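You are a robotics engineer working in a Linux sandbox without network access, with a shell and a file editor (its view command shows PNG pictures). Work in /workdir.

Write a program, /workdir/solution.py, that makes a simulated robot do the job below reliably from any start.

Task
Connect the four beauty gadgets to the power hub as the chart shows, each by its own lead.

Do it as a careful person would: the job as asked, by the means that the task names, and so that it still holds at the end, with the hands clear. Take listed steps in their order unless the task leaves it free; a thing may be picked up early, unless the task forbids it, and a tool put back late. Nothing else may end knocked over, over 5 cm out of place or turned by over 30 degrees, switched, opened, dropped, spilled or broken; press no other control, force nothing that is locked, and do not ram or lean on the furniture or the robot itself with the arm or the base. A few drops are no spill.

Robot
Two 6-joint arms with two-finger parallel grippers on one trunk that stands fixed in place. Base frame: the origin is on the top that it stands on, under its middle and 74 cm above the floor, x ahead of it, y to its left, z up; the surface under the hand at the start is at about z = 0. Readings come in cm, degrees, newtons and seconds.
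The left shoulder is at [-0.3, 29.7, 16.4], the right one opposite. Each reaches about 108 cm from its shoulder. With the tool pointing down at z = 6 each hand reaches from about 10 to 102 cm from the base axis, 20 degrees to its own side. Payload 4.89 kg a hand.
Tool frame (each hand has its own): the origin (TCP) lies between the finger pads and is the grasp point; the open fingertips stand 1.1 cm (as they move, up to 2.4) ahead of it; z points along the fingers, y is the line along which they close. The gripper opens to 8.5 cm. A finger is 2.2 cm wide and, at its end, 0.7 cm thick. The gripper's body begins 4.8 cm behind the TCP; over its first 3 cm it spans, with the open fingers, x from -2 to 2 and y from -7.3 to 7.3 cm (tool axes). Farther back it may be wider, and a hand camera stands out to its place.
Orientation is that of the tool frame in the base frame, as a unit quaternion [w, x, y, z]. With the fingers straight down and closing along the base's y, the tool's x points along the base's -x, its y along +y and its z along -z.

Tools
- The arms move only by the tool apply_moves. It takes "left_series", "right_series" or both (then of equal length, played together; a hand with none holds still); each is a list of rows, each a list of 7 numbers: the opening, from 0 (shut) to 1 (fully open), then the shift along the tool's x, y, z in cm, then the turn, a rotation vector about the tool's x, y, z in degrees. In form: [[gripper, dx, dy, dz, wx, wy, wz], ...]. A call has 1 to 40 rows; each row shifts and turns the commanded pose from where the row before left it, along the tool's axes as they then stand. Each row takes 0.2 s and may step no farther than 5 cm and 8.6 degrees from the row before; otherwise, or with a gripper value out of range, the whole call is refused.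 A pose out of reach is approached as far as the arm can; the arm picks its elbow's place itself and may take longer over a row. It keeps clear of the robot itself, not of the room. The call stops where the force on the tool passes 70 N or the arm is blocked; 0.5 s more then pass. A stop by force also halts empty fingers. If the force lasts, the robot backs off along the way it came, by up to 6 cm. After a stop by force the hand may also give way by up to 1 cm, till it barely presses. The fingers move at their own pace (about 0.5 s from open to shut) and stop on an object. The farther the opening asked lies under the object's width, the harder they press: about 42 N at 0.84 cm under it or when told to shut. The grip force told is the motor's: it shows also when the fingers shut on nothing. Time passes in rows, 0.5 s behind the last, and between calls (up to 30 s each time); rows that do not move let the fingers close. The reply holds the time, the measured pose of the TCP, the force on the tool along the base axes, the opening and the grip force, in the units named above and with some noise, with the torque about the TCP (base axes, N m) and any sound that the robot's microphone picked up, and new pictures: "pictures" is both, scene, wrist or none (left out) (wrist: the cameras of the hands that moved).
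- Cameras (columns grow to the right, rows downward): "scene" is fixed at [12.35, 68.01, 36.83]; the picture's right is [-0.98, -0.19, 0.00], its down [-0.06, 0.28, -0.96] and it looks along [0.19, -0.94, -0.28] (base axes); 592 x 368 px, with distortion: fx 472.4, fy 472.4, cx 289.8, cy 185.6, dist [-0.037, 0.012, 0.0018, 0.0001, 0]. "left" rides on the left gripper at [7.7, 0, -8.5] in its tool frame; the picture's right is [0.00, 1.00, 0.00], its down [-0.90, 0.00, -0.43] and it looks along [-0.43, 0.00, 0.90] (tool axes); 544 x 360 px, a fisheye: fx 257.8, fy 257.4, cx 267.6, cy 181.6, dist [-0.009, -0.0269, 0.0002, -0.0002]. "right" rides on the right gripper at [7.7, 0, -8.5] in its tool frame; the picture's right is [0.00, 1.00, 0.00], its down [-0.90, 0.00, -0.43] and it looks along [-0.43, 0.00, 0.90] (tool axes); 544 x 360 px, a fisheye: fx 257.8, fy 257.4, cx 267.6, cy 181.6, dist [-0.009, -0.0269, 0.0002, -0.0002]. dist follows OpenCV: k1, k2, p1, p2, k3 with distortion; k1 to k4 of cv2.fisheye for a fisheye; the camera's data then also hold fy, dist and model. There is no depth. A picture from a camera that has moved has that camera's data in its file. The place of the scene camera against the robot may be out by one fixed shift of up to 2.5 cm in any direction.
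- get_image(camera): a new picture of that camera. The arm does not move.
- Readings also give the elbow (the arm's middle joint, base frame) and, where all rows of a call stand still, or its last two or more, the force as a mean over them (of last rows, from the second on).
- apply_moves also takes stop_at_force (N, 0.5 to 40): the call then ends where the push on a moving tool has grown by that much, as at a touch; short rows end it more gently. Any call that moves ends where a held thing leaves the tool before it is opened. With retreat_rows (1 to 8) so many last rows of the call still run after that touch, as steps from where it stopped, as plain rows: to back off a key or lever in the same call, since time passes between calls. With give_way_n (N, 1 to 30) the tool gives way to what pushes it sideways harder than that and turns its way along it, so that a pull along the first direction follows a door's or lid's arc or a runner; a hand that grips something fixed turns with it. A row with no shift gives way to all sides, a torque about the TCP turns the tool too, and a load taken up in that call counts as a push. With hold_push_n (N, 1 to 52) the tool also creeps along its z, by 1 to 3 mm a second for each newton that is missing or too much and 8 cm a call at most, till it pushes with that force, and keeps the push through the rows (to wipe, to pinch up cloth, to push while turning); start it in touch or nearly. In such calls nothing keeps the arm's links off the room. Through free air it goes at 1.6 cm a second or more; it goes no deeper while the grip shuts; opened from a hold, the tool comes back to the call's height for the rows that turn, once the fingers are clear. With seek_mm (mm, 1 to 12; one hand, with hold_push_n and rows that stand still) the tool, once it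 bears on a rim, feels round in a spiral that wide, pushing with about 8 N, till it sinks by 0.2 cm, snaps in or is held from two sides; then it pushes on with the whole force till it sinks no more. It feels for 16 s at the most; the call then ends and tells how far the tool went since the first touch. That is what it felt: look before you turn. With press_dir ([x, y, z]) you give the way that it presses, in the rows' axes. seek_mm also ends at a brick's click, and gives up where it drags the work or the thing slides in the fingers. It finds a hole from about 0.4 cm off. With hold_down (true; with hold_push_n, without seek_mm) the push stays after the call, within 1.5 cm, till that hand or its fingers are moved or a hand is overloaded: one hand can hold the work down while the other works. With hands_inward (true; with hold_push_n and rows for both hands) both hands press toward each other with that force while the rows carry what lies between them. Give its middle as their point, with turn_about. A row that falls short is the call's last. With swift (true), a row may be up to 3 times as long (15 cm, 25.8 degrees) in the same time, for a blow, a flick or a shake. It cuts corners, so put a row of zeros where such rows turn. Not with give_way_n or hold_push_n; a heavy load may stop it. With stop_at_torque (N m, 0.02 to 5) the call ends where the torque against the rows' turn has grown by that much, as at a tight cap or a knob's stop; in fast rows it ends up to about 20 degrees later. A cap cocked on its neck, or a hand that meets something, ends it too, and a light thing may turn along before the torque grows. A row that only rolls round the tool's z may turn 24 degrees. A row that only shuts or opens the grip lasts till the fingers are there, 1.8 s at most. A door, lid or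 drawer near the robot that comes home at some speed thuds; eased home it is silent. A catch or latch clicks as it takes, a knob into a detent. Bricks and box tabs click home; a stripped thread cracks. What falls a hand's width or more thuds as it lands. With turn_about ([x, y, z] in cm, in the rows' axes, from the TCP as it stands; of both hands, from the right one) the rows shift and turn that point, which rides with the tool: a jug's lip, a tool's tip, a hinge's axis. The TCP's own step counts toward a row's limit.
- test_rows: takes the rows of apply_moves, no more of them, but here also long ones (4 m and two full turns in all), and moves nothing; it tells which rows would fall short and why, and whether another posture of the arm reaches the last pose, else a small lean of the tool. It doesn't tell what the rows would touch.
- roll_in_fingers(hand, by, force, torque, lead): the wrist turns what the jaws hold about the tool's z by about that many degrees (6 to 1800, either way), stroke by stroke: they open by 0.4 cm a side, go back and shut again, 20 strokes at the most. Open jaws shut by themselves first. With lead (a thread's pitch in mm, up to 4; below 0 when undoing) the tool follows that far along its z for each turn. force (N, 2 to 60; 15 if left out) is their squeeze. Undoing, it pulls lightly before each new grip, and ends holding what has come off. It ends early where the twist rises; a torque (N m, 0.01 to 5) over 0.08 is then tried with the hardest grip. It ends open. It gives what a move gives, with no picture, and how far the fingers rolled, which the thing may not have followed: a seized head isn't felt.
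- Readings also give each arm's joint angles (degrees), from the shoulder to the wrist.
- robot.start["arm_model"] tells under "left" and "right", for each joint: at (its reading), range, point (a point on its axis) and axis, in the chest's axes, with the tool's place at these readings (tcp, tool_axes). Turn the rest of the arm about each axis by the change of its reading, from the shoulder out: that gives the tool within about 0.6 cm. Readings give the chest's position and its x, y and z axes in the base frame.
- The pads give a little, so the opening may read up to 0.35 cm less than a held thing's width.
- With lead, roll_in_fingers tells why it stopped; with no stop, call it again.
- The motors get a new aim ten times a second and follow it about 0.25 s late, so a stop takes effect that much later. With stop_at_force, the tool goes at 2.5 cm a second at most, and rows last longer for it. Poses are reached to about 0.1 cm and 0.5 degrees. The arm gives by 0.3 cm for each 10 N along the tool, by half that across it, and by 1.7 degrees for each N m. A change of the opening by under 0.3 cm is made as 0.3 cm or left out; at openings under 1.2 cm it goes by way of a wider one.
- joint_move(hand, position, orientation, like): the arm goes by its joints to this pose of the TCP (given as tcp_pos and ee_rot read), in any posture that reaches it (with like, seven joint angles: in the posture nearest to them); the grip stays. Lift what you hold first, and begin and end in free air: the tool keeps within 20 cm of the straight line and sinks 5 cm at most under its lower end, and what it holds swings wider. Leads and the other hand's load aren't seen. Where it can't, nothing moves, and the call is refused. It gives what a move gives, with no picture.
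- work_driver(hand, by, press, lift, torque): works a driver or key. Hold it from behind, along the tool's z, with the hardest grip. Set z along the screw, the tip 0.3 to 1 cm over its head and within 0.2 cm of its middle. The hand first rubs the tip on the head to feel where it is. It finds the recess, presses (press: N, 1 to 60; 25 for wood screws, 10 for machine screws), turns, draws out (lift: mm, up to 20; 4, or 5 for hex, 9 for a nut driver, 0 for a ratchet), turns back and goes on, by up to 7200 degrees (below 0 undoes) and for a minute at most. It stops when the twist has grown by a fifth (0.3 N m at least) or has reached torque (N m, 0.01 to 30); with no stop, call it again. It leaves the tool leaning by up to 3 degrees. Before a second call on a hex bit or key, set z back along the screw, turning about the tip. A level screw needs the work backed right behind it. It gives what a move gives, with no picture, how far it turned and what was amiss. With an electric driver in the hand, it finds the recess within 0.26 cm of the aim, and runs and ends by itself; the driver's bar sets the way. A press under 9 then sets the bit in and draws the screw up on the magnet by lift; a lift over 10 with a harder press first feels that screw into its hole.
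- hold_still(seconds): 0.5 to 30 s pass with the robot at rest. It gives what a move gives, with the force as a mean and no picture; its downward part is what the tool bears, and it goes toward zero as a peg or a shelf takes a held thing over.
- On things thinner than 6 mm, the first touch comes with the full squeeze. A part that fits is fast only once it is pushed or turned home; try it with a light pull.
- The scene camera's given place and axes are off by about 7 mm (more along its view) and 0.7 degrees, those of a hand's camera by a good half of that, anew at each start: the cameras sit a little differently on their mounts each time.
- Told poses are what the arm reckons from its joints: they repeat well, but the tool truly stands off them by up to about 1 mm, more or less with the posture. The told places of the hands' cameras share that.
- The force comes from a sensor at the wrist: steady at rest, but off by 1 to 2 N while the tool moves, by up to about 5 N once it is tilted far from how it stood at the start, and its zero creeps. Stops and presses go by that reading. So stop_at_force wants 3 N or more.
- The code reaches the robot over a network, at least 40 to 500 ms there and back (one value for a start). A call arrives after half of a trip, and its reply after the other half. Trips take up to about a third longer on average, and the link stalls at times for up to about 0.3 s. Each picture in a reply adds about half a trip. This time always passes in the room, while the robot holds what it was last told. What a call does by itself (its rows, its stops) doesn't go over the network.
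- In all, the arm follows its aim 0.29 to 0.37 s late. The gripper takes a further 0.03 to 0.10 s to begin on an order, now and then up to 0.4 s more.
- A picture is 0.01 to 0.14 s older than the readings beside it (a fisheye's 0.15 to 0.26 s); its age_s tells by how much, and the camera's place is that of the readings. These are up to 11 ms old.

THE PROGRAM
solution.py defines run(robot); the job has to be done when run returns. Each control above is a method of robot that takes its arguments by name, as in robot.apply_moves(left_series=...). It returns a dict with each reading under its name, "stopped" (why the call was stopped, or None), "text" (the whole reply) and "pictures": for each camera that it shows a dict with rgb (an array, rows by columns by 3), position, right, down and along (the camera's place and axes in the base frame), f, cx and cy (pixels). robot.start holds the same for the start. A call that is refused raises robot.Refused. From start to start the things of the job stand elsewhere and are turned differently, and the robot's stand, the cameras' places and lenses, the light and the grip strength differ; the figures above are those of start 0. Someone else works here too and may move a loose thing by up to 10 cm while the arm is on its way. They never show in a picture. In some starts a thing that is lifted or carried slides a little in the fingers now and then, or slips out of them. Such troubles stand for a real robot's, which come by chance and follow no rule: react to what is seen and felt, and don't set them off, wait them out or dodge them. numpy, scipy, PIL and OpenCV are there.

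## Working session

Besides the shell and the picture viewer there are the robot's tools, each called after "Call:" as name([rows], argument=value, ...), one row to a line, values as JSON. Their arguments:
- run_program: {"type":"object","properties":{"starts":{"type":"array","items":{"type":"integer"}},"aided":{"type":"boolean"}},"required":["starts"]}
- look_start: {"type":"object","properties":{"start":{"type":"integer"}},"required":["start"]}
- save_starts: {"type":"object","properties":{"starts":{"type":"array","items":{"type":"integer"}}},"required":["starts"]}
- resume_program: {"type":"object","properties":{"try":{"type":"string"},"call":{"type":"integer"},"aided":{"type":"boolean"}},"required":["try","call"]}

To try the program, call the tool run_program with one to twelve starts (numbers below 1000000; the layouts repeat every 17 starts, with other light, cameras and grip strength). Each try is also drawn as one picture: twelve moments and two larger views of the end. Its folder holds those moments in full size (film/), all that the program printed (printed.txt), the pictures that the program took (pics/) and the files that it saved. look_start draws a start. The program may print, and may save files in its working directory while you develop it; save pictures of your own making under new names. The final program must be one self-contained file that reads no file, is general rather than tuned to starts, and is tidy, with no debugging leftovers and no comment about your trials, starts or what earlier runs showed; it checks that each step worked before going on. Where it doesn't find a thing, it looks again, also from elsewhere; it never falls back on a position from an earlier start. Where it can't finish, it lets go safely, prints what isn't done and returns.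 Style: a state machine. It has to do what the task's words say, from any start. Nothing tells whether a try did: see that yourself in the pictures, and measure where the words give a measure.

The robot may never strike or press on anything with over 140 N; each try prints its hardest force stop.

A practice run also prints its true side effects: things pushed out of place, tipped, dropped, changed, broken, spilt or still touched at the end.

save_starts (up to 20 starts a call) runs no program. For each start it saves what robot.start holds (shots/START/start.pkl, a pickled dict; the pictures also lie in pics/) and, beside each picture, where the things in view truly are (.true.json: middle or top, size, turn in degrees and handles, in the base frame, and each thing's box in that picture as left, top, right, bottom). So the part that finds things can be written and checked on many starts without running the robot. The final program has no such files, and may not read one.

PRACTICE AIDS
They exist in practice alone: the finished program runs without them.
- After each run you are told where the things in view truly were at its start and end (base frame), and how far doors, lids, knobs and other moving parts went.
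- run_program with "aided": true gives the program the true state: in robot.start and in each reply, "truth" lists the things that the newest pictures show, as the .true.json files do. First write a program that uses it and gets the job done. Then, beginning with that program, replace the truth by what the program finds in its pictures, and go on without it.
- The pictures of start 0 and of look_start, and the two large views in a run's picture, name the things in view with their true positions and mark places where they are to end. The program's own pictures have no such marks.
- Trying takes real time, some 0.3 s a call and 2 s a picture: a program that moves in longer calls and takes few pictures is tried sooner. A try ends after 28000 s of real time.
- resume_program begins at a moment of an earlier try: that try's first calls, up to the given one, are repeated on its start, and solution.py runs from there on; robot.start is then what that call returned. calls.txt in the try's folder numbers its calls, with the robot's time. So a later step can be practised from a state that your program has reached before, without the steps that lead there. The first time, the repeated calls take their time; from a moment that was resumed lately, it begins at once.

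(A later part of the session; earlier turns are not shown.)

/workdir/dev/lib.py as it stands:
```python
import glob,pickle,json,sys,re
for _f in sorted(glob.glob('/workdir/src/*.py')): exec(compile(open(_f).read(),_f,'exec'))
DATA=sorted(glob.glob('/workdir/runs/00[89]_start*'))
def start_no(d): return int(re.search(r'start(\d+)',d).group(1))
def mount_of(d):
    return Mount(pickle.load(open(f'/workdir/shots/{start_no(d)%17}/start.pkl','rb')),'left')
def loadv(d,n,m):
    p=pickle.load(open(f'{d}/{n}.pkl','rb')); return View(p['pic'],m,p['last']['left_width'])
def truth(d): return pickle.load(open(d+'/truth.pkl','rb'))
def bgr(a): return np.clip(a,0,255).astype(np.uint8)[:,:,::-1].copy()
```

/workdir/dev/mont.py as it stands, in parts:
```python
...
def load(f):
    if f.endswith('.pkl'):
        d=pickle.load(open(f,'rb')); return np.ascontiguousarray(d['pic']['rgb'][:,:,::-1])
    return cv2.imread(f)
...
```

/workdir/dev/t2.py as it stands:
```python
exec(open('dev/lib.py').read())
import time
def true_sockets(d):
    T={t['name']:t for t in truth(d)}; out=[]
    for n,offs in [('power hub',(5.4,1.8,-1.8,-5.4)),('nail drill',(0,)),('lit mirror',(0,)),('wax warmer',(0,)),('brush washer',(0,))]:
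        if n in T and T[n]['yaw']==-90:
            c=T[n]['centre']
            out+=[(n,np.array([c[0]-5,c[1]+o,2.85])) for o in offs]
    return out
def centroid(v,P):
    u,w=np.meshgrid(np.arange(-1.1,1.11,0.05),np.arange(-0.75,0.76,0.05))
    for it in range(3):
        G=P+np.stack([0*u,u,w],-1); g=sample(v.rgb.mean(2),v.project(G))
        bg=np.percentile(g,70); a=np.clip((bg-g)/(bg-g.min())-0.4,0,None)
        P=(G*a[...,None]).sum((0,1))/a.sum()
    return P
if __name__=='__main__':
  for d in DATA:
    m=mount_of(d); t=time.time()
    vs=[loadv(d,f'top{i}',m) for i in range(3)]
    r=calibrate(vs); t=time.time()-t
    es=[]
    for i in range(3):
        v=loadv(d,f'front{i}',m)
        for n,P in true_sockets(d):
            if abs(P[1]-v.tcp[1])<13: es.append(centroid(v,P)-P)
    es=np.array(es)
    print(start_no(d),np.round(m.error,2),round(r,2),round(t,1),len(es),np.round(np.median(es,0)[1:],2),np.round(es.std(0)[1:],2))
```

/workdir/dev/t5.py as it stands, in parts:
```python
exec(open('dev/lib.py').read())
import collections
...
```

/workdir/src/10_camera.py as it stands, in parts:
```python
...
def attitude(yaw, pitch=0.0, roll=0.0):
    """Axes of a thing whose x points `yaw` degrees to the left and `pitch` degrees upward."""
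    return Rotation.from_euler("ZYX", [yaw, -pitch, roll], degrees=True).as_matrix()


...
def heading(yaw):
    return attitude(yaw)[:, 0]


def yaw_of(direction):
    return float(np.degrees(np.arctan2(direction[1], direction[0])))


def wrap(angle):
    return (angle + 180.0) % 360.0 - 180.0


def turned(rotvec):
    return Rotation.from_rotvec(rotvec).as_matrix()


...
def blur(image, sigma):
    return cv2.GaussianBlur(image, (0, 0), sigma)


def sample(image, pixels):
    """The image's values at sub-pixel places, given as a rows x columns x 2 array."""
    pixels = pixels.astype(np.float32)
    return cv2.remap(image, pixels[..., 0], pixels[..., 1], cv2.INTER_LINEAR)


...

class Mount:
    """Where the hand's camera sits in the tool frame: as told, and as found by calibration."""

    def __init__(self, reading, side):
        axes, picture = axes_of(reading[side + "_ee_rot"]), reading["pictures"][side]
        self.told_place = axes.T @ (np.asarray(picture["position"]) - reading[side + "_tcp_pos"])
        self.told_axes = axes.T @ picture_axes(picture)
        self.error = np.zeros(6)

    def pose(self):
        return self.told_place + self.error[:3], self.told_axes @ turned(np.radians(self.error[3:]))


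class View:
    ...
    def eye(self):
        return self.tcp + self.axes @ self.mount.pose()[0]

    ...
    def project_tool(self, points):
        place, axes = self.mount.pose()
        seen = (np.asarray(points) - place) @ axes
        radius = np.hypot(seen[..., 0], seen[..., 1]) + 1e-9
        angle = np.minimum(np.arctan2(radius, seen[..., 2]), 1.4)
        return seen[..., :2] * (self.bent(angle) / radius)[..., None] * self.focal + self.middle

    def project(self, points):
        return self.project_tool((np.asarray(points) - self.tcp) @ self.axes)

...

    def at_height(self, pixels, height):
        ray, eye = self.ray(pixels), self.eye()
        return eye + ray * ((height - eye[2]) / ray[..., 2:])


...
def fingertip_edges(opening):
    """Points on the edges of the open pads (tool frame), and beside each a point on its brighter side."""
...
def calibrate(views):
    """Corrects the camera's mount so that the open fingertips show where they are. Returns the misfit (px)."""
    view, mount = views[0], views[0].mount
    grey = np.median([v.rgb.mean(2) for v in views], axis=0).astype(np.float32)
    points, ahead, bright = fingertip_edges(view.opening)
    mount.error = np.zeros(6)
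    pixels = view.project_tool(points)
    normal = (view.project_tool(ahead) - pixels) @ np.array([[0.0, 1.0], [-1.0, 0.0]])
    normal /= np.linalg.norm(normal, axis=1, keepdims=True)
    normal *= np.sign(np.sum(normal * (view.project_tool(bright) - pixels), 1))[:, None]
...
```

View /workdir/view/m.png

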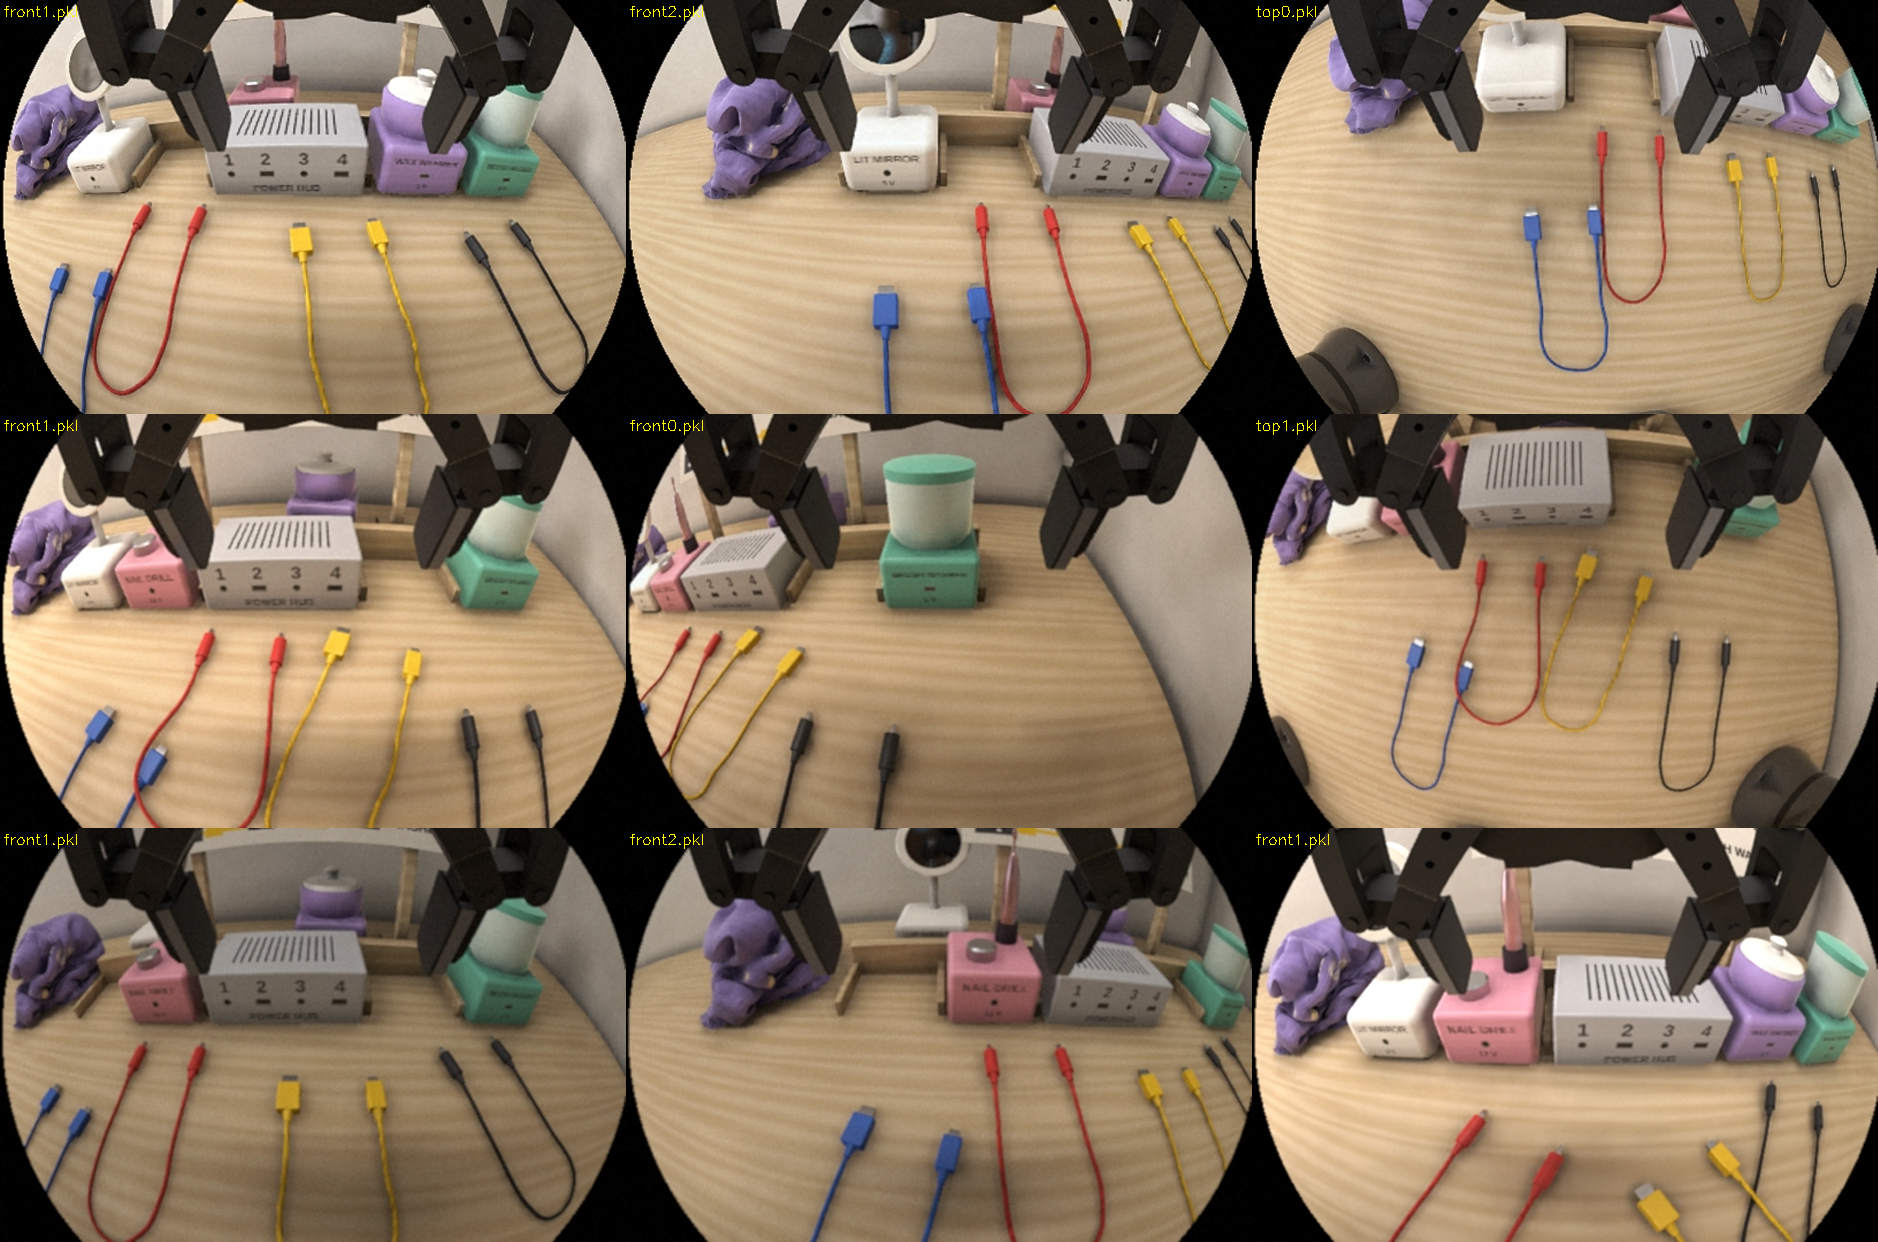

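```bash
cd /workdir && python3 - <<'E'
s=open('src/10_camera.py').read()
s=s.replace('''class Mount:
    """Where the hand's camera sits in the tool frame: as told, and as found by calibration."""
''','''class Camera:
    """The hand's camera: its place in the tool frame, as told and as calibrated, and its colour cast."""
''').replace('''        self.error = np.zeros(6)

    def pose''','''        self.error = np.zeros(6)
        self.table_colour = np.ones(3, np.float32)

    def pose''').replace('mount','camera').replace("camera's camera","camera's mount")
s=s.replace('''    def at_height(self''','''    def tints(self, points):
        """The colours at these points, as multiples of the table's colour."""
        return sample(self.rgb, self.project(points)) / self.camera.table_colour

    def sees(self, points):
        """Which points lie in the picture and are not behind the gripper."""
        place = self.camera.pose()[0]
        rays = (np.asarray(points) - self.tcp) @ self.axes - place
        level = place + rays * ((OPEN_TIP - place[2]) / np.maximum(rays[..., 2:], 1e-3))
        between = (np.abs(level[..., 1]) < self.opening / 2 - 0.4) & (level[..., 0] > -7)
        offset = self.project(points) - self.middle
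        inside = (np.hypot(offset[..., 0], offset[..., 1]) < 240) & (np.abs(offset[..., 1]) < 172)
        return inside & (between | (level[..., 0] > FINGER_HALF_WIDTH + 0.4))

    def at_height(self''')
open('src/10_camera.py','w').write(s)
s=open('dev/lib.py').read().replace('Mount(','Camera(')
s+='''
def setup(d):
    m=mount_of(d); vs=[loadv(d,f'top{i}',m) for i in range(3)]; calibrate(vs); learn_table_colour(vs); return m,vs
def true_plugs(d):
    out=[]
    for t in truth(d):
        if 'plug' in t['name']:
            k={1.2:BARREL,1.8:USB_A,1.4:USB_C}[t['size'][0]]
            out.append((t['name'].split()[0],k,np.array(t['centre']),t['yaw']+90,t['tilt']))
    return out
'''
open('dev/lib.py','w').write(s)
E
cat > src/00_head.py <<'E'
"""Connects the four beauty gadgets to the power hub as the chart shows."""
from collections import namedtuple

import cv2
import numpy as np
from scipy import ndimage
from scipy.optimize import least_squares
from scipy.spatial.transform import Rotation

# The gripper (cm).
FINGER_HALF_WIDTH = 1.1
PAD_RUBBER = 0.36
PAD_THICK = 0.75
OPEN_TIP = 1.1
SHUT_TIP = 2.4
FULL_OPENING = 8.5

# A plug is a metal tip, a body and a strain relief; its origin is the middle of the body's front (cm).
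Kind = namedtuple("Kind", "name width height body tip relief socket_width socket_height")
BARREL = Kind("barrel", 1.2, 1.2, 2.6, 1.0, 1.0, 0.65, 0.65)
USB_A = Kind("USB-A", 1.8, 1.0, 2.55, 0.95, 1.0, 1.35, 0.6)
USB_C = Kind("USB-C", 1.4, 0.9, 2.5, 0.7, 1.0, 0.95, 0.35)
RELIEF_RADII = (0.38, 0.24)
LEAD_KINDS = {"red": (BARREL,), "black": (BARREL,), "blue": (USB_A, USB_C), "yellow": (USB_A, USB_C)}
E
cat > src/20_plugs.py <<'E'


# ---------------------------------------------------------------- finding plugs and cords

CELL = 0.1


def grid(xs, ys):
    return np.meshgrid(xs, ys, indexing="ij")


def learn_table_colour(views):
    """Takes the table's colour from views that look straight down on it."""
    across, along = grid(np.arange(-8, 8, 0.4), np.arange(-8, 8, 0.4))
    patch = np.stack([across, along, 0 * along], -1)
    colours = [sample(v.rgb, v.project(patch + v.eye() * [1, 1, 0])).reshape(-1, 3) for v in views]
    views[0].camera.table_colour = np.median(np.vstack(colours), 0).astype(np.float32)


def paint(tints, colour):
    """A measure that is about 0 on the bare table and 1 on a lead of this colour, linear in between."""
    red, green, blue = np.moveaxis(tints, -1, 0)
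    if colour == "red":
        return (red - green) / 0.5
    if colour == "blue":
        return (blue - red) / 0.8
    if colour == "yellow":
        return (green - blue) / 0.55
    return (1 - np.maximum(np.maximum(red, green), 0.8 * blue)) / 0.6


class Plan:
    """A view redrawn as a map of the table, with the places where each lead's colour shows."""

    def __init__(self, view, middle, reach, front, height=0.6):
        self.low = np.asarray(middle[:2], float) - reach
        self.view, self.height = view, height
        xs, ys = grid(*(low + np.arange(0, 2 * reach, CELL) for low in self.low))
        self.points = np.stack([xs, ys, np.full_like(xs, height)], -1)
        self.seen = view.sees(self.points) & (xs < front)
        tints = view.tints(self.points) + 0.02
        red, green, blue = np.moveaxis(tints, -1, 0)
        light = np.maximum(red, green)
        around = cv2.morphologyEx(blur(light, 1.5), cv2.MORPH_CLOSE, np.ones((33, 33), np.uint8))
        masks = {"red": (red > 1.45 * green) & (red > 1.25 * blue),
                 "blue": (blue > 1.4 * green) & (green > 1.1 * red),
                 "yellow": (blue < 0.72 * green) & (red < 1.4 * green)}
        coloured = ndimage.binary_dilation(masks["red"] | masks["blue"] | masks["yellow"])
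        masks["black"] = (light < 0.62 * around) & (blue < 0.85 * around) & ~coloured
        self.masks = {colour: (mask & self.seen).astype(np.float32) for colour, mask in masks.items()}
        self.leads = np.max(list(self.masks.values()), 0)

    def at(self, image, points):
        return sample(image, (points[..., 1::-1] - self.low[::-1]) / CELL)

    def plug_guesses(self, colour):
        """The places (middle of the body) and headings that look like a plug, the best first."""
        own = self.masks[colour]
        likely = own + 0.6 * (self.leads - own)
        thick = blur(own, 3.5)
        thick[1::2], thick[:, 1::2] = 0, 0
        places = self.points[thick > 0.55][:4000]
        if not len(places):
            return []
        zones = [(likely, 1.0, np.linspace(-1.15, 1.15, 7), (-0.4, 0, 0.4)),
                 (likely, 0.4, (-1.6, -1.9, -2.2, -2.5), (0,)),
                 (own, -0.3, (1.6, 1.9), (-0.45, 0.45)),
                 (own, -0.4, (2.6, 2.9, 3.2), (-0.2, 0, 0.2)),
                 (own, -0.6, (-1, 0, 1), (-1.3, 1.3)),
                 (own, -0.3, (-1.8, -2.3), (-0.65, 0.65))]
        yaws = np.arange(-180, 180, 10)
        scores = np.zeros((len(places), len(yaws)))
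        for image, weight, along, across in zones:
            zone = np.array([(x, y, 0) for x in along for y in across])
            for i, yaw in enumerate(yaws):
                scores[:, i] += weight * self.at(image, places[:, None] + zone @ attitude(yaw).T).mean(1)
        guesses, best = [], scores.max(1)
        while best.max() > 0.85 and len(guesses) < 5:
            i = int(np.argmax(best))
            guesses.append((places[i], float(yaws[np.argmax(scores[i])]), float(best[i])))
            best[np.linalg.norm(places - places[i], axis=1) < 1.25] = 0
        return guesses


def ring(x, radius):
    angles = np.linspace(0, 2 * np.pi, 20, endpoint=False)
    return np.column_stack([np.full(20, x), radius * np.cos(angles), radius * np.sin(angles)])


def plug_parts(kind):
    """The corners of the body and of the strain relief."""
    if kind is BARREL:
        body = np.vstack([ring(0, kind.width / 2), ring(-kind.body, kind.width / 2)])
    else:
        body = np.array([(x, y * kind.width, z * kind.height)
                         for x in (0, -kind.body) for y in (-0.5, 0.5) for z in (-0.5, 0.5)])
    return body, np.vstack([ring(-kind.body, RELIEF_RADII[0]), ring(-kind.body - kind.relief, RELIEF_RADII[1])])


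class Plug:
    """A plug's pose, and how well its outline fits the pictures."""

    def __init__(self, colour, kind, place, axes):
        self.colour, self.kind, self.place, self.axes = colour, kind, np.asarray(place, float), axes
        self.fit = 0.0

    def at(self, along, across=0.0, up=0.0):
        return self.place + self.axes @ [along, across, up]

    def middle(self):
        return self.at(-self.kind.body / 2)

    def yaw(self):
        return yaw_of(self.axes[:, 0])

    def pitch(self):
        return float(np.degrees(np.arcsin(self.axes[2, 0])))

    def outline(self, view):
        """Points on the outline (plug frame), their pixels and the outward normals there."""
        parts = plug_parts(self.kind)
        pixels = [view.project(self.place + part @ self.axes.T).astype(np.float32) for part in parts]
        orders = [cv2.convexHull(p, returnPoints=False)[:, 0] for p in pixels]
        points, normals = [], []
        for own, other in ((0, 1), (1, 0)):
            loop = np.append(orders[own], orders[own][0])
            sides = np.diff(pixels[own][loop], axis=0)
            lengths = np.linalg.norm(sides, axis=1) + 1e-6
            run = np.append(0, np.cumsum(lengths))
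            for way in np.linspace(0, run[-1], 24 if own else 56, endpoint=False):
                i = int(np.searchsorted(run, way, "right")) - 1
                share = (way - run[i]) / lengths[i]
                point = parts[own][loop[i]] * (1 - share) + parts[own][loop[i + 1]] * share
                pixel = pixels[own][loop[i]] + share * sides[i]
                hidden = cv2.pointPolygonTest(pixels[other][orders[other]], tuple(map(float, pixel)), True) > -1.5
                if not hidden and point[0] > 0.1 - self.kind.body - self.kind.relief:
                    points.append(point)
                    normals.append(np.array([sides[i][1], -sides[i][0]]) / lengths[i])
        points = np.array(points)
        return points, view.project(self.place + points @ self.axes.T), np.array(normals)

    def edges(self, view, reach):
        """Where the picture shows the outline, within `reach` cm of where it is expected."""
        points, pixels, normals = self.outline(view)
        scale = view.focal[0] / np.linalg.norm(self.middle() - view.eye())
        steps = np.linspace(-1, 1, 25) * max(reach * scale, 1.5)
        line = pixels + steps[:, None, None] * normals
        inner, outer = (paint(sample(view.rgb, line + side * normals) / view.camera.table_colour, self.colour)
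                        for side in (-0.9, 0.9))
        drop = (inner - outer) * np.linspace(-1, 1, 25).__abs__().__rsub__(3.0)[:, None] / 3
        near = np.abs(steps[:, None] - steps[np.argmax(drop, 0)]) < 1.6
        weight = np.maximum(inner - outer - 0.6 * drop.max(0), 1e-6) * near
        shift = (weight * steps[:, None]).sum(0) / weight.sum(0)
        trust = np.clip(drop.max(0) / 0.25 - 0.3, 0, 1)
        return points, pixels + normals * shift[:, None], normals, trust

    def refine(self, views, slack, reaches=(0.45, 0.3, 0.15)):
        """Fits the outline to the views. `slack`: how far off it may be along (cm) and about (degrees) its axes."""
        place, axes, pivot = self.place, self.axes, np.array([-self.kind.body / 2, 0, 0])
        change = np.zeros(6)

        def settle(change):
            self.axes = axes @ turned(np.radians(change[3:]))
            self.place = place + axes @ (pivot + change[:3]) - self.axes @ pivot

        def misfit(change):
            settle(change)
            gaps = [trust * np.sum((view.project(self.place + points @ self.axes.T) - found) * normals, 1)
                    for view, (points, found, normals, trust) in zip(views, edges)]
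            return np.concatenate(gaps + [change / slack])

        for reach in reaches:
            edges = [self.edges(view, reach) for view in views]
            change = least_squares(misfit, change, loss="soft_l1", f_scale=0.4, max_nfev=12).x
            gaps = misfit(change)[:-6]
        trust = np.concatenate([edge[3] for edge in edges])
        self.fit = float(np.mean(trust * np.exp(-(gaps / (trust + 1e-3) / 0.9) ** 2)))
        return self


LYING = np.array([1.0, 1.0, 0.03, 1.0, 1.0, 20.0])


def plugs_in(plan, colour):
    """The plugs of a colour that lie on the mapped part of the table."""
    plugs = []
    for middle, yaw, _ in plan.plug_guesses(colour):
        fits = [Plug(colour, kind, np.append(middle[:2], kind.height / 2) + heading(yaw) * kind.body / 2,
                     attitude(yaw)).refine([plan.view], LYING) for kind in LEAD_KINDS[colour]]
        plugs.append(max(fits, key=lambda plug: plug.fit))
    return plugs
E
sed -i 's/np.linspace(-1, 1, 25).__abs__().__rsub__(3.0)\[:, None\] \/ 3/(1 - np.abs(steps) \/ steps[-1] \/ 3)[:, None]/' src/20_plugs.py
cat > dev/t6.py <<'E'
exec(open('dev/lib.py').read())
import time
for d in DATA[:int(sys.argv[1])]:
    m,vs=setup(d); T=true_plugs(d); t=time.time(); out=[]
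    for v in vs:
        pl=Plan(v,v.eye()+[2,0,0],15,41)
        for c in LEAD_KINDS:
            g=pl.plug_guesses(c)
            for p,gg in zip(plugs_in(pl,c),g):
                cen=p.at((p.kind.tip-p.kind.body-p.kind.relief)/2)
                tt=min([x for x in T if x[0]==c],key=lambda x:np.linalg.norm(x[2]-cen))
                e=cen-tt[2]
                out.append(f"{c[:3]} {p.kind.name[-1]}{tt[1].name[-1]} s{gg[2]:.2f} f{p.fit:.2f} {e[0]:.2f},{e[1]:.2f},{wrap(p.yaw()-tt[3]):.0f}")
    print(start_no(d),round(time.time()-t,1),' | '.join(out))
E
python3 dev/t6.py 5
```

```text
17 0.6 red ll s1.40 f0.89 -0.31,-0.08,0 | red ll s0.93 f0.59 -1.13,-0.23,-171 | blu AA s1.40 f0.76 -0.26,-0.04,-0 | blu CC s1.40 f0.96 -0.32,-0.08,0 | blu CC s0.92 f0.49 -1.08,-0.38,-163 | blu CA s0.91 f0.46 -1.15,-0.14,159 | red ll s1.40 f0.87 -0.40,-0.03,0 | red ll s1.34 f0.88 -0.35,-0.11,0 | red ll s0.94 f0.51 -1.31,-0.07,175 | red ll s0.93 f0.57 -1.04,-0.19,-178 | bla ll s1.36 f0.85 -0.35,-0.04,0 | bla ll s0.94 f0.55 -1.09,-0.41,-168 | yel AA s1.40 f0.96 -0.35,-0.09,-1 | yel CC s1.40 f0.90 -0.32,-0.05,1 | yel CC s0.96 f0.54 -0.90,-0.02,161 | yel CA s0.87 f0.41 -1.39,-0.29,-158 | bla ll s1.40 f0.84 -0.39,-0.12,1 | bla ll s1.40 f0.83 -0.35,-0.06,0 | bla ll s0.96 f0.78 -0.22,-0.01,0 | bla ll s0.96 f0.51 0.30,0.15,1 | bla ll s0.90 f0.56 -1.15,-0.32,171 | yel CC s1.40 f0.85 -0.37,-0.10,0 | yel CC s0.94 f0.46 -1.20,-0.03,159
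18 0.6 blu AA s1.40 f0.95 -0.30,0.05,-1 | blu CC s1.40 f0.91 -0.34,0.06,-0 | blu CC s0.99 f0.53 -1.13,0.02,0 | blu CA s0.98 f0.44 -1.28,0.13,156 | red ll s1.40 f0.88 -0.32,-0.05,-0 | red ll s1.40 f0.86 -0.39,0.04,-0 | red ll s0.94 f0.86 -0.39,0.04,-0 | red ll s0.91 f0.54 -0.92,0.29,176 | red ll s0.88 f0.88 -0.33,-0.05,-0 | yel AA s1.14 f0.63 -1.17,0.43,1 | bla ll s1.40 f0.85 -0.28,0.02,-1 | bla ll s1.40 f0.78 -0.41,-0.01,0 | bla ll s0.99 f0.78 -0.38,0.08,-0 | bla ll s0.99 f0.50 -1.17,0.34,-170 | yel CC s1.40 f0.90 -0.33,0.01,1 | yel CA s1.38 f0.83 -0.51,0.11,0 | yel CA s0.98 f0.52 -1.06,0.32,-156 | yel CC s0.92 f0.46 -1.17,0.57,162
19 0.6 red ll s1.40 f0.82 -0.35,0.09,-0 | red ll s1.40 f0.86 -0.41,0.07,-0 | red ll s0.93 f0.83 -0.48,0.07,-0 | red ll s0.91 f0.60 -1.17,0.03,-175 | red ll s0.90 f0.81 -0.37,0.09,-0 | blu AA s1.40 f0.81 -0.25,0.11,0 | blu CC s1.40 f0.85 -0.11,0.01,-1 | blu CC s0.94 f0.50 -1.17,-0.21,-163 | blu CA s0.89 f0.44 -1.25,0.10,158 | bla ll s1.15 f0.95 -0.37,0.11,0 | yel AA s1.40 f0.97 -0.39,-0.03,-1 | yel CC s1.40 f0.93 -0.40,0.04,-1 | yel CC s0.95 f0.40 -1.66,0.11,160 | yel CA s0.93 f0.46 -1.09,-0.11,158 | yel CC s0.88 f0.93 -0.40,0.04,-1 | bla ll s1.39 f0.88 -0.37,0.01,1 | bla ll s1.36 f0.89 -0.35,0.01,1 | bla ll s1.01 f0.51 -1.24,-0.11,170 | bla ll s0.94 f0.52 -1.31,-0.32,-168 | bla ll s0.92 f0.51 0.25,0.17,3
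20 0.5 blu AA s1.40 f0.79 -0.22,0.16,-2 | blu CC s1.40 f0.95 -0.43,0.04,-0 | blu CC s0.96 f0.53 -1.06,-0.18,163 | blu CA s0.96 f0.50 -1.13,-0.14,158 | red ll s1.40 f0.91 -0.46,0.06,-0 | red ll s1.40 f0.89 -0.46,0.05,-1 | red ll s0.95 f0.58 -1.24,0.16,174 | red ll s0.94 f0.54 -1.38,0.23,169 | red ll s0.89 f0.85 -0.60,0.07,0 | bla ll s1.40 f0.92 -0.41,0.02,0 | bla ll s0.91 f0.43 -2.23,-0.15,-165 | yel AA s1.40 f0.96 -0.45,-0.02,-1 | yel CC s1.40 f0.93 -0.40,0.04,-1 | yel CA s0.97 f0.42 -1.31,-0.08,156 | yel CC s0.96 f0.42 -1.54,0.07,160 | bla ll s1.40 f0.86 -0.39,0.02,0 | bla ll s1.40 f0.85 -0.46,0.02,0 | bla ll s0.91 f0.63 -0.41,0.01,-179 | bla ll s0.88 f0.53 -1.31,-0.05,-169
21 0.7 red ll s0.97 f0.41 -1.88,0.07,-3 | blu AA s1.40 f0.80 -0.17,-0.10,-0 | blu CC s0.98 f0.48 0.20,-0.61,3 | blu CA s0.98 f0.50 -0.79,0.15,157 | red ll s1.40 f0.86 -0.19,-0.12,-0 | red ll s1.40 f0.86 -0.26,-0.16,1 | red ll s0.97 f0.86 -0.19,-0.12,-0 | red ll s0.93 f0.55 -1.21,0.06,169 | red ll s0.91 f0.50 -1.73,-0.29,-166 | bla ll s1.37 f0.88 -0.12,-0.12,0 | bla ll s0.97 f0.65 -0.15,-0.12,-180 | blu CC s1.27 f0.52 0.33,-0.29,4 | blu CC s0.90 f0.38 -0.76,-0.25,-151 | yel CC s1.40 f0.90 -0.15,-0.15,-0 | yel AA s1.40 f0.91 -0.17,-0.09,-0 | yel CC s1.01 f0.39 -1.40,0.01,-159 | yel CA s0.94 f0.38 -1.29,0.49,158 | bla ll s1.40 f0.85 -0.16,-0.19,2 | bla ll s1.34 f0.85 -0.18,-0.15,1 | bla ll s1.00 f0.51 -1.08,-0.19,-168 | bla ll s0.99 f0.54 -0.71,-0.12,177 | yel CC s1.40 f0.79 -0.21,-0.18,0 | yel CC s0.98 f0.49 -0.68,-0.13,-161
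```

```bash
cd /workdir && python3 - <<'E'
s=open('src/20_plugs.py').read()
s=s.replace('''        while best.max() > 0.85 and len(guesses) < 5:
            i = int(np.argmax(best))
            guesses.append((places[i], float(yaws[np.argmax(scores[i])]), float(best[i])))
            best[np.linalg.norm(places - places[i], axis=1) < 1.25] = 0
''','''        while best.max() > 1.0 and len(guesses) < 5:
            i = int(np.argmax(best))
            yaw = float(yaws[np.argmax(scores[i])])
            guesses.append((places[i], yaw, float(best[i])))
            offset = (places - places[i]) @ attitude(yaw)
            best[(np.abs(offset[:, 0]) < 2.6) & (np.abs(offset[:, 1]) < 1.0)] = 0
''')
open('src/20_plugs.py','w').write(s)
E
cat > dev/t7.py <<'E'
exec(open('dev/t2.py').read().split("if __name__")[0])
res={}
for d in DATA:
    m,tops=setup(d); T=true_plugs(d)
    vs=tops+[loadv(d,f'front{i}',m) for i in range(3)]+[loadv(d,f'near{i}',m) for i in range(3)]
    for it in range(2):
        obs=[]
        for v in vs:
            for c,k,cen,yaw,tilt in T:
                if abs(cen[2]-k.height/2)>0.06 or abs(tilt-90)>1: continue
                p=Plug(c,k,cen+heading(yaw)*(k.body+k.relief-k.tip)/2,attitude(yaw)); P=p.middle()
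                dv=P-v.eye()
                if not v.sees(np.array([p.at(1),p.at(-3)])).all() or np.hypot(*dv[:2])>0.8*-dv[2]: continue
                p.refine([v],LYING)
                if p.fit>0.7: obs.append((v,P,v.project(p.middle())))
        for v in vs[3:6]:
            for n,P in true_sockets(d):
                if abs(P[1]-v.tcp[1])<14 and v.sees(P[None]+[0,0,1])[0]: obs.append((v,P,v.project(centroid(v,P))))
        def f(e):
            m.error=e; return np.concatenate([v.project(P)-px for v,P,px in obs]+[e[:3]/1,e[3:]/1])
        e=least_squares(f,m.error,loss='soft_l1',f_scale=0.5).x; r=f(e)
    e0=e.copy(); calibrate(tops)
    print(start_no(d),len(obs),np.round(e0,2),round(float(np.median(abs(r))),2),np.round(m.error-e0,2))
    res[d]=e0
print(np.mean(list(res.values()),0).round(2),np.std(list(res.values()),0).round(2))
pickle.dump(res,open('dev/mounts.pkl','wb'))
E
python3 dev/t7.py
```

```text
17 33 [-0.31 -0.2   0.18 -0.17  0.31  0.27] 0.25 [ 0.16  0.1   0.05  0.29 -0.26 -0.06]
18 29 [-0.16 -0.33  0.71 -0.12  0.07 -0.41] 0.24 [ 0.11  0.06  0.01  0.36 -0.08 -0.11]
19 25 [ 0.12  0.35 -0.04  0.02  0.   -0.26] 0.32 [ 0.21  0.06  0.09  0.1  -0.03  0.01]
20 31 [-0.06  0.04  0.05 -0.3   0.19  0.14] 0.25 [ 0.15  0.13  0.04  0.43 -0.14 -0.08]
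21 26 [-0.23 -0.19  0.31  0.29  0.15  0.05] 0.33 [ 0.11  0.01  0.14 -0.06 -0.16 -0.08]
22 36 [-0.02  0.12  0.55  0.35 -0.01 -0.45] 0.38 [ 0.27  0.01 -0.15 -0.11  0.01  0.31]
23 34 [ 0.28 -0.   -0.14  0.13 -0.36 -0.08] 0.26 [ 0.19 -0.09  0.07 -0.02  0.33  0.07]
24 22 [-0.19 -0.02 -0.42 -0.49 -0.18  0.08] 0.26 [ 0.14 -0.04  0.03  0.56  0.17 -0.02]
25 30 [-0.03 -0.18 -0.02 -0.08  0.21 -0.23] 0.24 [ 0.19  0.07  0.06  0.2  -0.21  0.08]
26 30 [-0.09  0.02  0.39 -0.32  0.56 -0.14] 0.39 [ 0.17  0.15 -0.06  0.45 -0.49  0.16]
27 20 [-0.67 -0.39  0.59  0.08  0.57  0.  ] 0.24 [ 0.18  0.13  0.06  0.09 -0.51  0.24]
28 27 [-0.33  0.06 -0.26 -0.28 -0.18 -0.24] 0.27 [ 0.11 -0.1   0.08  0.41  0.16 -0.02]
29 27 [ 0.09 -0.24  0.7  -0.65  0.62 -0.02] 0.32 [ 0.07  0.17  0.02  0.79 -0.59 -0.01]
30 29 [-0.24 -0.45  0.39  0.07 -0.07  0.15] 0.34 [ 0.1  -0.05  0.04  0.11  0.07  0.13]
31 21 [-0.58 -0.2  -0.28  0.29  0.02 -0.11] 0.26 [ 0.37 -0.03  0.08 -0.18 -0.02  0.13]
[-0.16 -0.11  0.18 -0.08  0.13 -0.08] [0.24 0.2  0.36 0.28 0.28 0.2 ]
```

```bash
cd /workdir && cat > dev/t8.py <<'E'
exec(open('dev/lib.py').read())
M=pickle.load(open('dev/mounts.pkl','rb'))
ims=[]
for d in [DATA[0],DATA[4],DATA[8]]:
    m,tops=setup(d); m.error=M[d]
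    g=np.median([v.rgb for v in tops],0); v=tops[1]
    pts,_,_=fingertip_edges(v.opening); px=v.project_tool(pts)
    im=bgr((g/255)**0.5*255); S=6
    big=cv2.resize(im,None,fx=S,fy=S,interpolation=cv2.INTER_CUBIC)
    for p in px: cv2.circle(big,tuple(np.round((p+0.5)*S-0.5).astype(int)),2,(0,0,255),-1)
    for half in (px[:len(px)//2],px[len(px)//2:]):
        c=half.mean(0).astype(int); ims.append(big[(c[1]-55)*S:(c[1]+65)*S,(c[0]-45)*S:(c[0]+45)*S][::-1,::-1])
    print(v.opening)
cv2.imwrite('view/m.png',np.vstack([np.hstack(ims[0::2]),np.hstack(ims[1::2])]))
E
python3 dev/t8.py
```

```text
8.5
8.51
8.52
```

View /workdir/view/m.png

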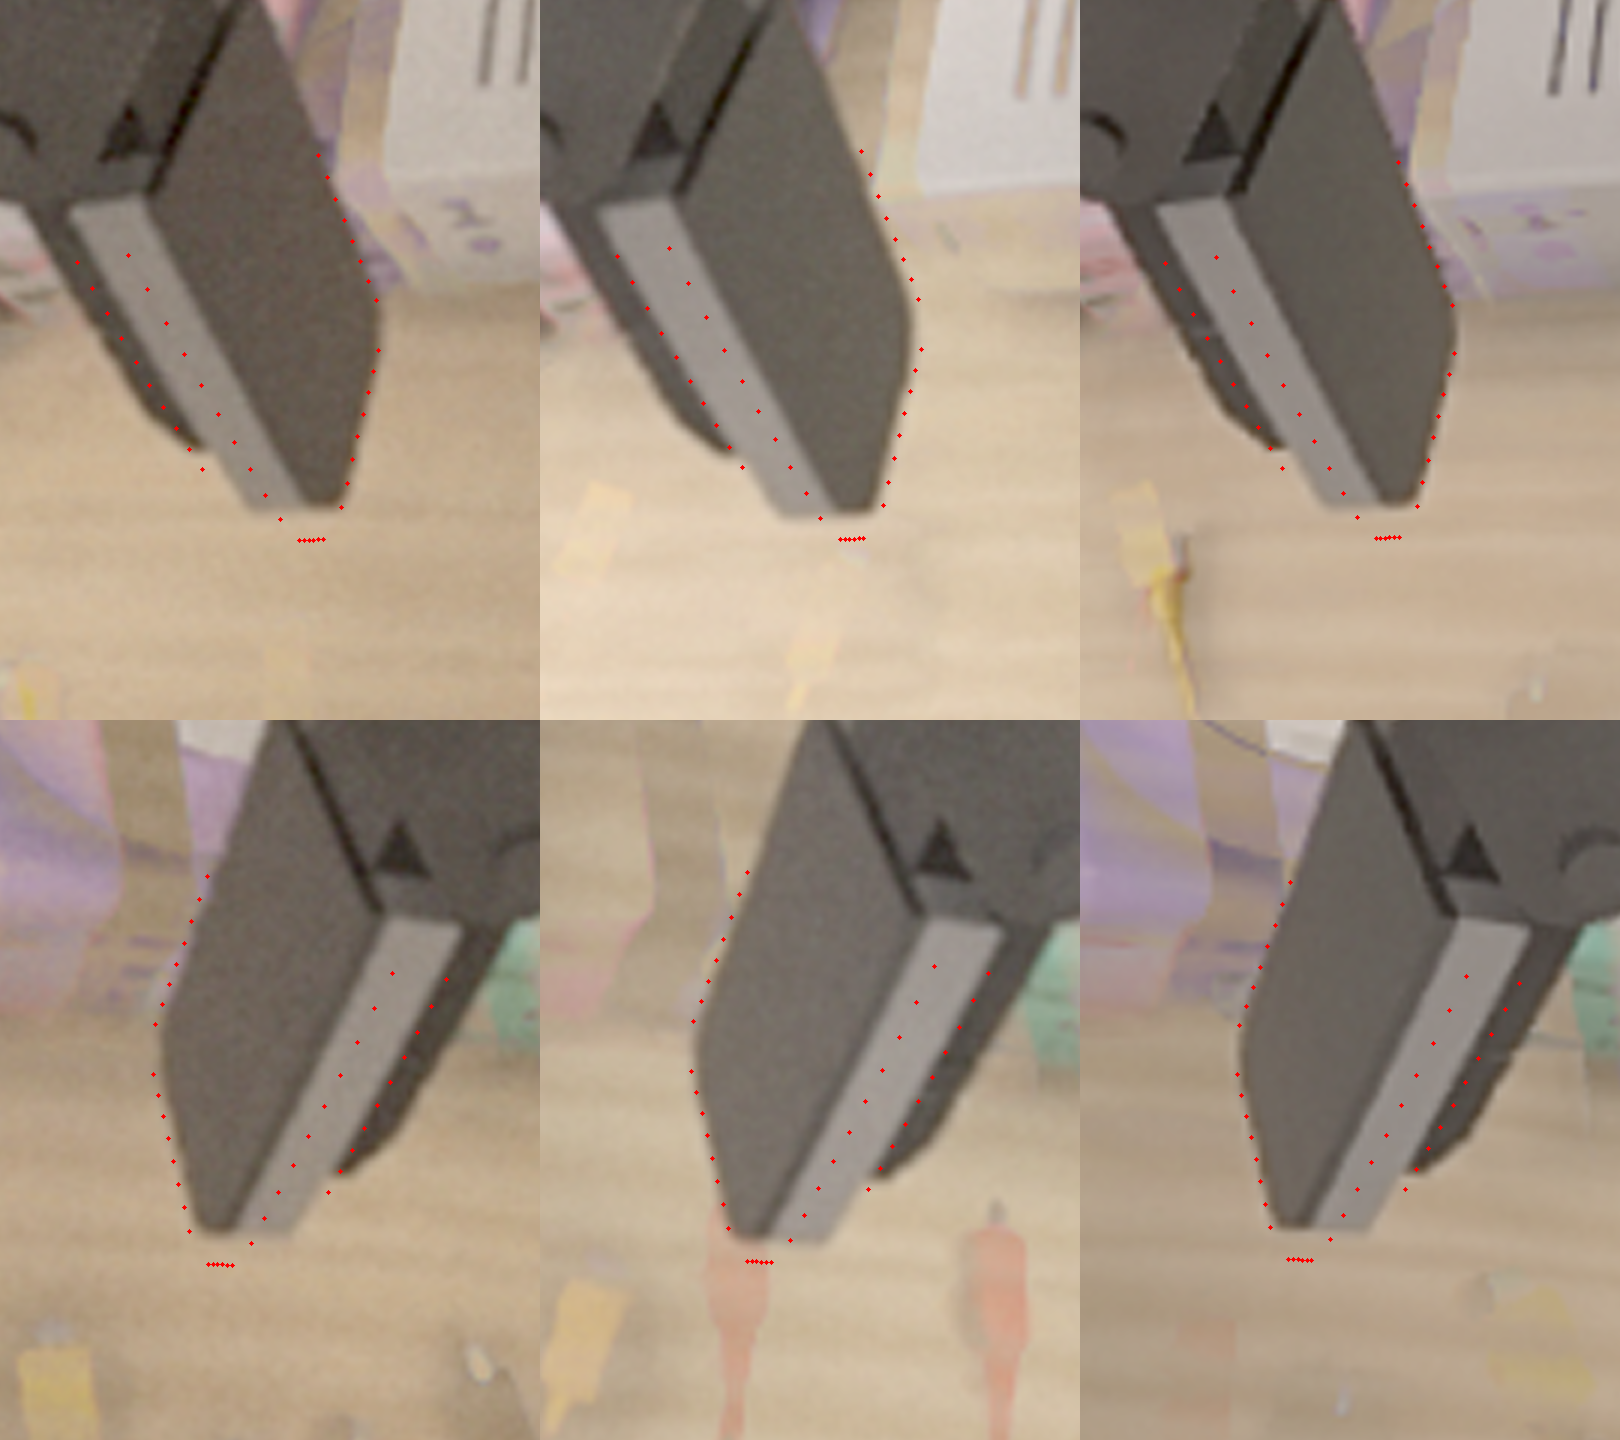

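```bash
cd /workdir && cat > dev/t9.py <<'E'
exec(open('dev/lib.py').read())
M=pickle.load(open('dev/mounts.pkl','rb'))
def model(q,opening):
    a,b,tip,g,r,k,s,tilt=q; inner=opening/2+g
    edges=[((-a,inner,tip-0.3),(-a,inner,tip-2.0),(0,-1,0),8),
           ((-a+0.3,inner,tip),(b-0.3,inner,tip),(0,-1,0),8),
           ((b,inner+0.05,tip),(b,inner+0.2,tip),(0,0,1),6),
           ((b,inner+r,tip-0.3),(b,inner+r,s+0.3),(0,1,0),10),
           ((b,inner+k,tip-0.8),(b,inner+k,s+0.3),(0,-1,0),10),
           ((b,inner+r+0.1,s),(b,inner+k-0.1,s),(0,0,1),5)]
    P,A,B=[],[],[]
    for mi in (np.array([1,1,1]),np.array([1,-1,1])):
        for st,en,side,n in edges:
            l=np.linspace(st,en,n); l[:,1]+=tilt*(tip-l[:,2]); P.append(l*mi);A.append((l+0.02*np.subtract(en,st))*mi);B.append((l+0.05*np.array(side))*mi)
    return np.vstack(P),np.vstack(A),np.vstack(B)
S=[]
for d in DATA:
    m,tops=setup(d); m.error=M[d].copy(); S.append((tops[1],blur(np.median([v.rgb.mean(2) for v in tops],0).astype(np.float32),0.6),M[d]))
q=np.array([1.05,0.88,1.1,0.0,0.22,0.6,-2.65,0]); E=np.array([s[2] for s in S])
for it in range(5):
    obs=[]
    for (v,g,e0),e in zip(S,E):
        v.camera.error=e; P,A,B=model(q,v.opening); px=v.project_tool(P)
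        n=(v.project_tool(A)-px)@np.array([[0,1.],[-1,0]]); n/=np.linalg.norm(n,axis=1,keepdims=True); n*=np.sign(np.sum(n*(v.project_tool(B)-px),1))[:,None]
        reach=np.linspace(-3.5,3.5,29); L=px+reach[:,None,None]*n
        sl=sample(g,L+0.7*n)-sample(g,L-0.7*n); w=np.maximum(sl-0.5*np.maximum(sl.max(0),0),1e-6)
        obs.append((px+n*((w*reach[:,None]).sum(0)/w.sum(0))[:,None],n))
    def f(x):
        r=[]
        for i,((v,g,e0),(found,n)) in enumerate(zip(S,obs)):
            e=x[8+6*i:14+6*i]; v.camera.error=e
            r+= [np.sum((v.project_tool(model(x[:8],v.opening)[0])-found)*n,1),(e-e0)/[.05,.05,.05,.15,.15,.1]]
        return np.concatenate(r)
    x=least_squares(f,np.concatenate([q,E.ravel()]),loss='soft_l1',f_scale=0.5,max_nfev=8).x; q=x[:8]; E=x[8:].reshape(-1,6)
    r=f(x).reshape(len(S),-1); print(q.round(3),np.median(abs(r[:,:-6])).round(2))
print(r[:,:-6].mean(0).round(1)); print((E-[s[2] for s in S]).round(2))
E
python3 dev/t9.py
```

```text
[ 1.098  0.908  1.02  -0.022  0.26   0.73  -2.553  0.009] 0.4
[ 1.050e+00  8.940e-01  1.014e+00 -3.500e-02  3.000e-01  8.250e-01
 -2.479e+00  2.000e-03] 0.15
[ 8.370e-01  1.045e+00  7.960e-01 -1.330e-01  3.040e-01  8.190e-01
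 -2.617e+00 -1.000e-03] 0.11
[ 0.837  1.045  0.796 -0.134  0.303  0.818 -2.617 -0.   ] 0.11
[ 0.838  1.044  0.797 -0.133  0.303  0.818 -2.617 -0.   ] 0.11
[ 0.1 -0.2 -0.2 -0.1 -0.  -0.1 -0.2 -0.3  0.2 -0.  -0.1 -0.1 -0.1 -0.1
 -0.1 -0.1  0.2  0.1 -0.  -0.1 -0.1 -0.1 -0.1 -0.  -0.  -0.  -0.  -0.
 -0.   0.  -0.  -0.  -1.5  0.   0.1  0.1  0.1  0.1  0.1  0.1  0.1  0.1
  0.1  0.   0.1  0.1  0.1  0.3  0.1 -0.   0.1  0.   0.1  0.  -0.   0.2
 -0.   0.   0.   0.1  0.  -0.  -0.   0.3  0.1 -0.  -0.1 -0.1 -0.  -0.
 -0.  -0.   0.  -0.   0.   0.1  0.   0.   0.1 -1.7  0.1  0.   0.  -0.
 -0.  -0.  -0.  -0.1 -0.1 -0.1 -0.1 -0.1 -0.1 -0. ]
[[-0.01  0.03  0.01  0.02  0.06 -0.03]
 [-0.03  0.04 -0.01 -0.06  0.02 -0.14]
 [ 0.02  0.04  0.03  0.01 -0.02 -0.05]
 [ 0.01  0.09  0.01  0.04  0.03 -0.04]
 [-0.09 -0.01  0.02  0.02 -0.05 -0.07]
 [ 0.07 -0.01 -0.23 -0.07  0.02  0.16]
 [-0.01 -0.02 -0.01 -0.03  0.02  0.07]
 [ 0.03 -0.    0.04  0.03  0.01  0.01]
 [ 0.01  0.01  0.02  0.01  0.02 -0.04]
 [ 0.03  0.02 -0.07 -0.02  0.05  0.01]
 [ 0.   -0.   -0.02  0.01  0.12  0.11]
 [-0.04 -0.05  0.02  0.17 -0.04 -0.02]
 [-0.03  0.04  0.04 -0.   -0.01 -0.18]
 [-0.07 -0.03 -0.04 -0.03  0.01  0.11]
 [ 0.15 -0.04 -0.03  0.04  0.    0.05]]
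```

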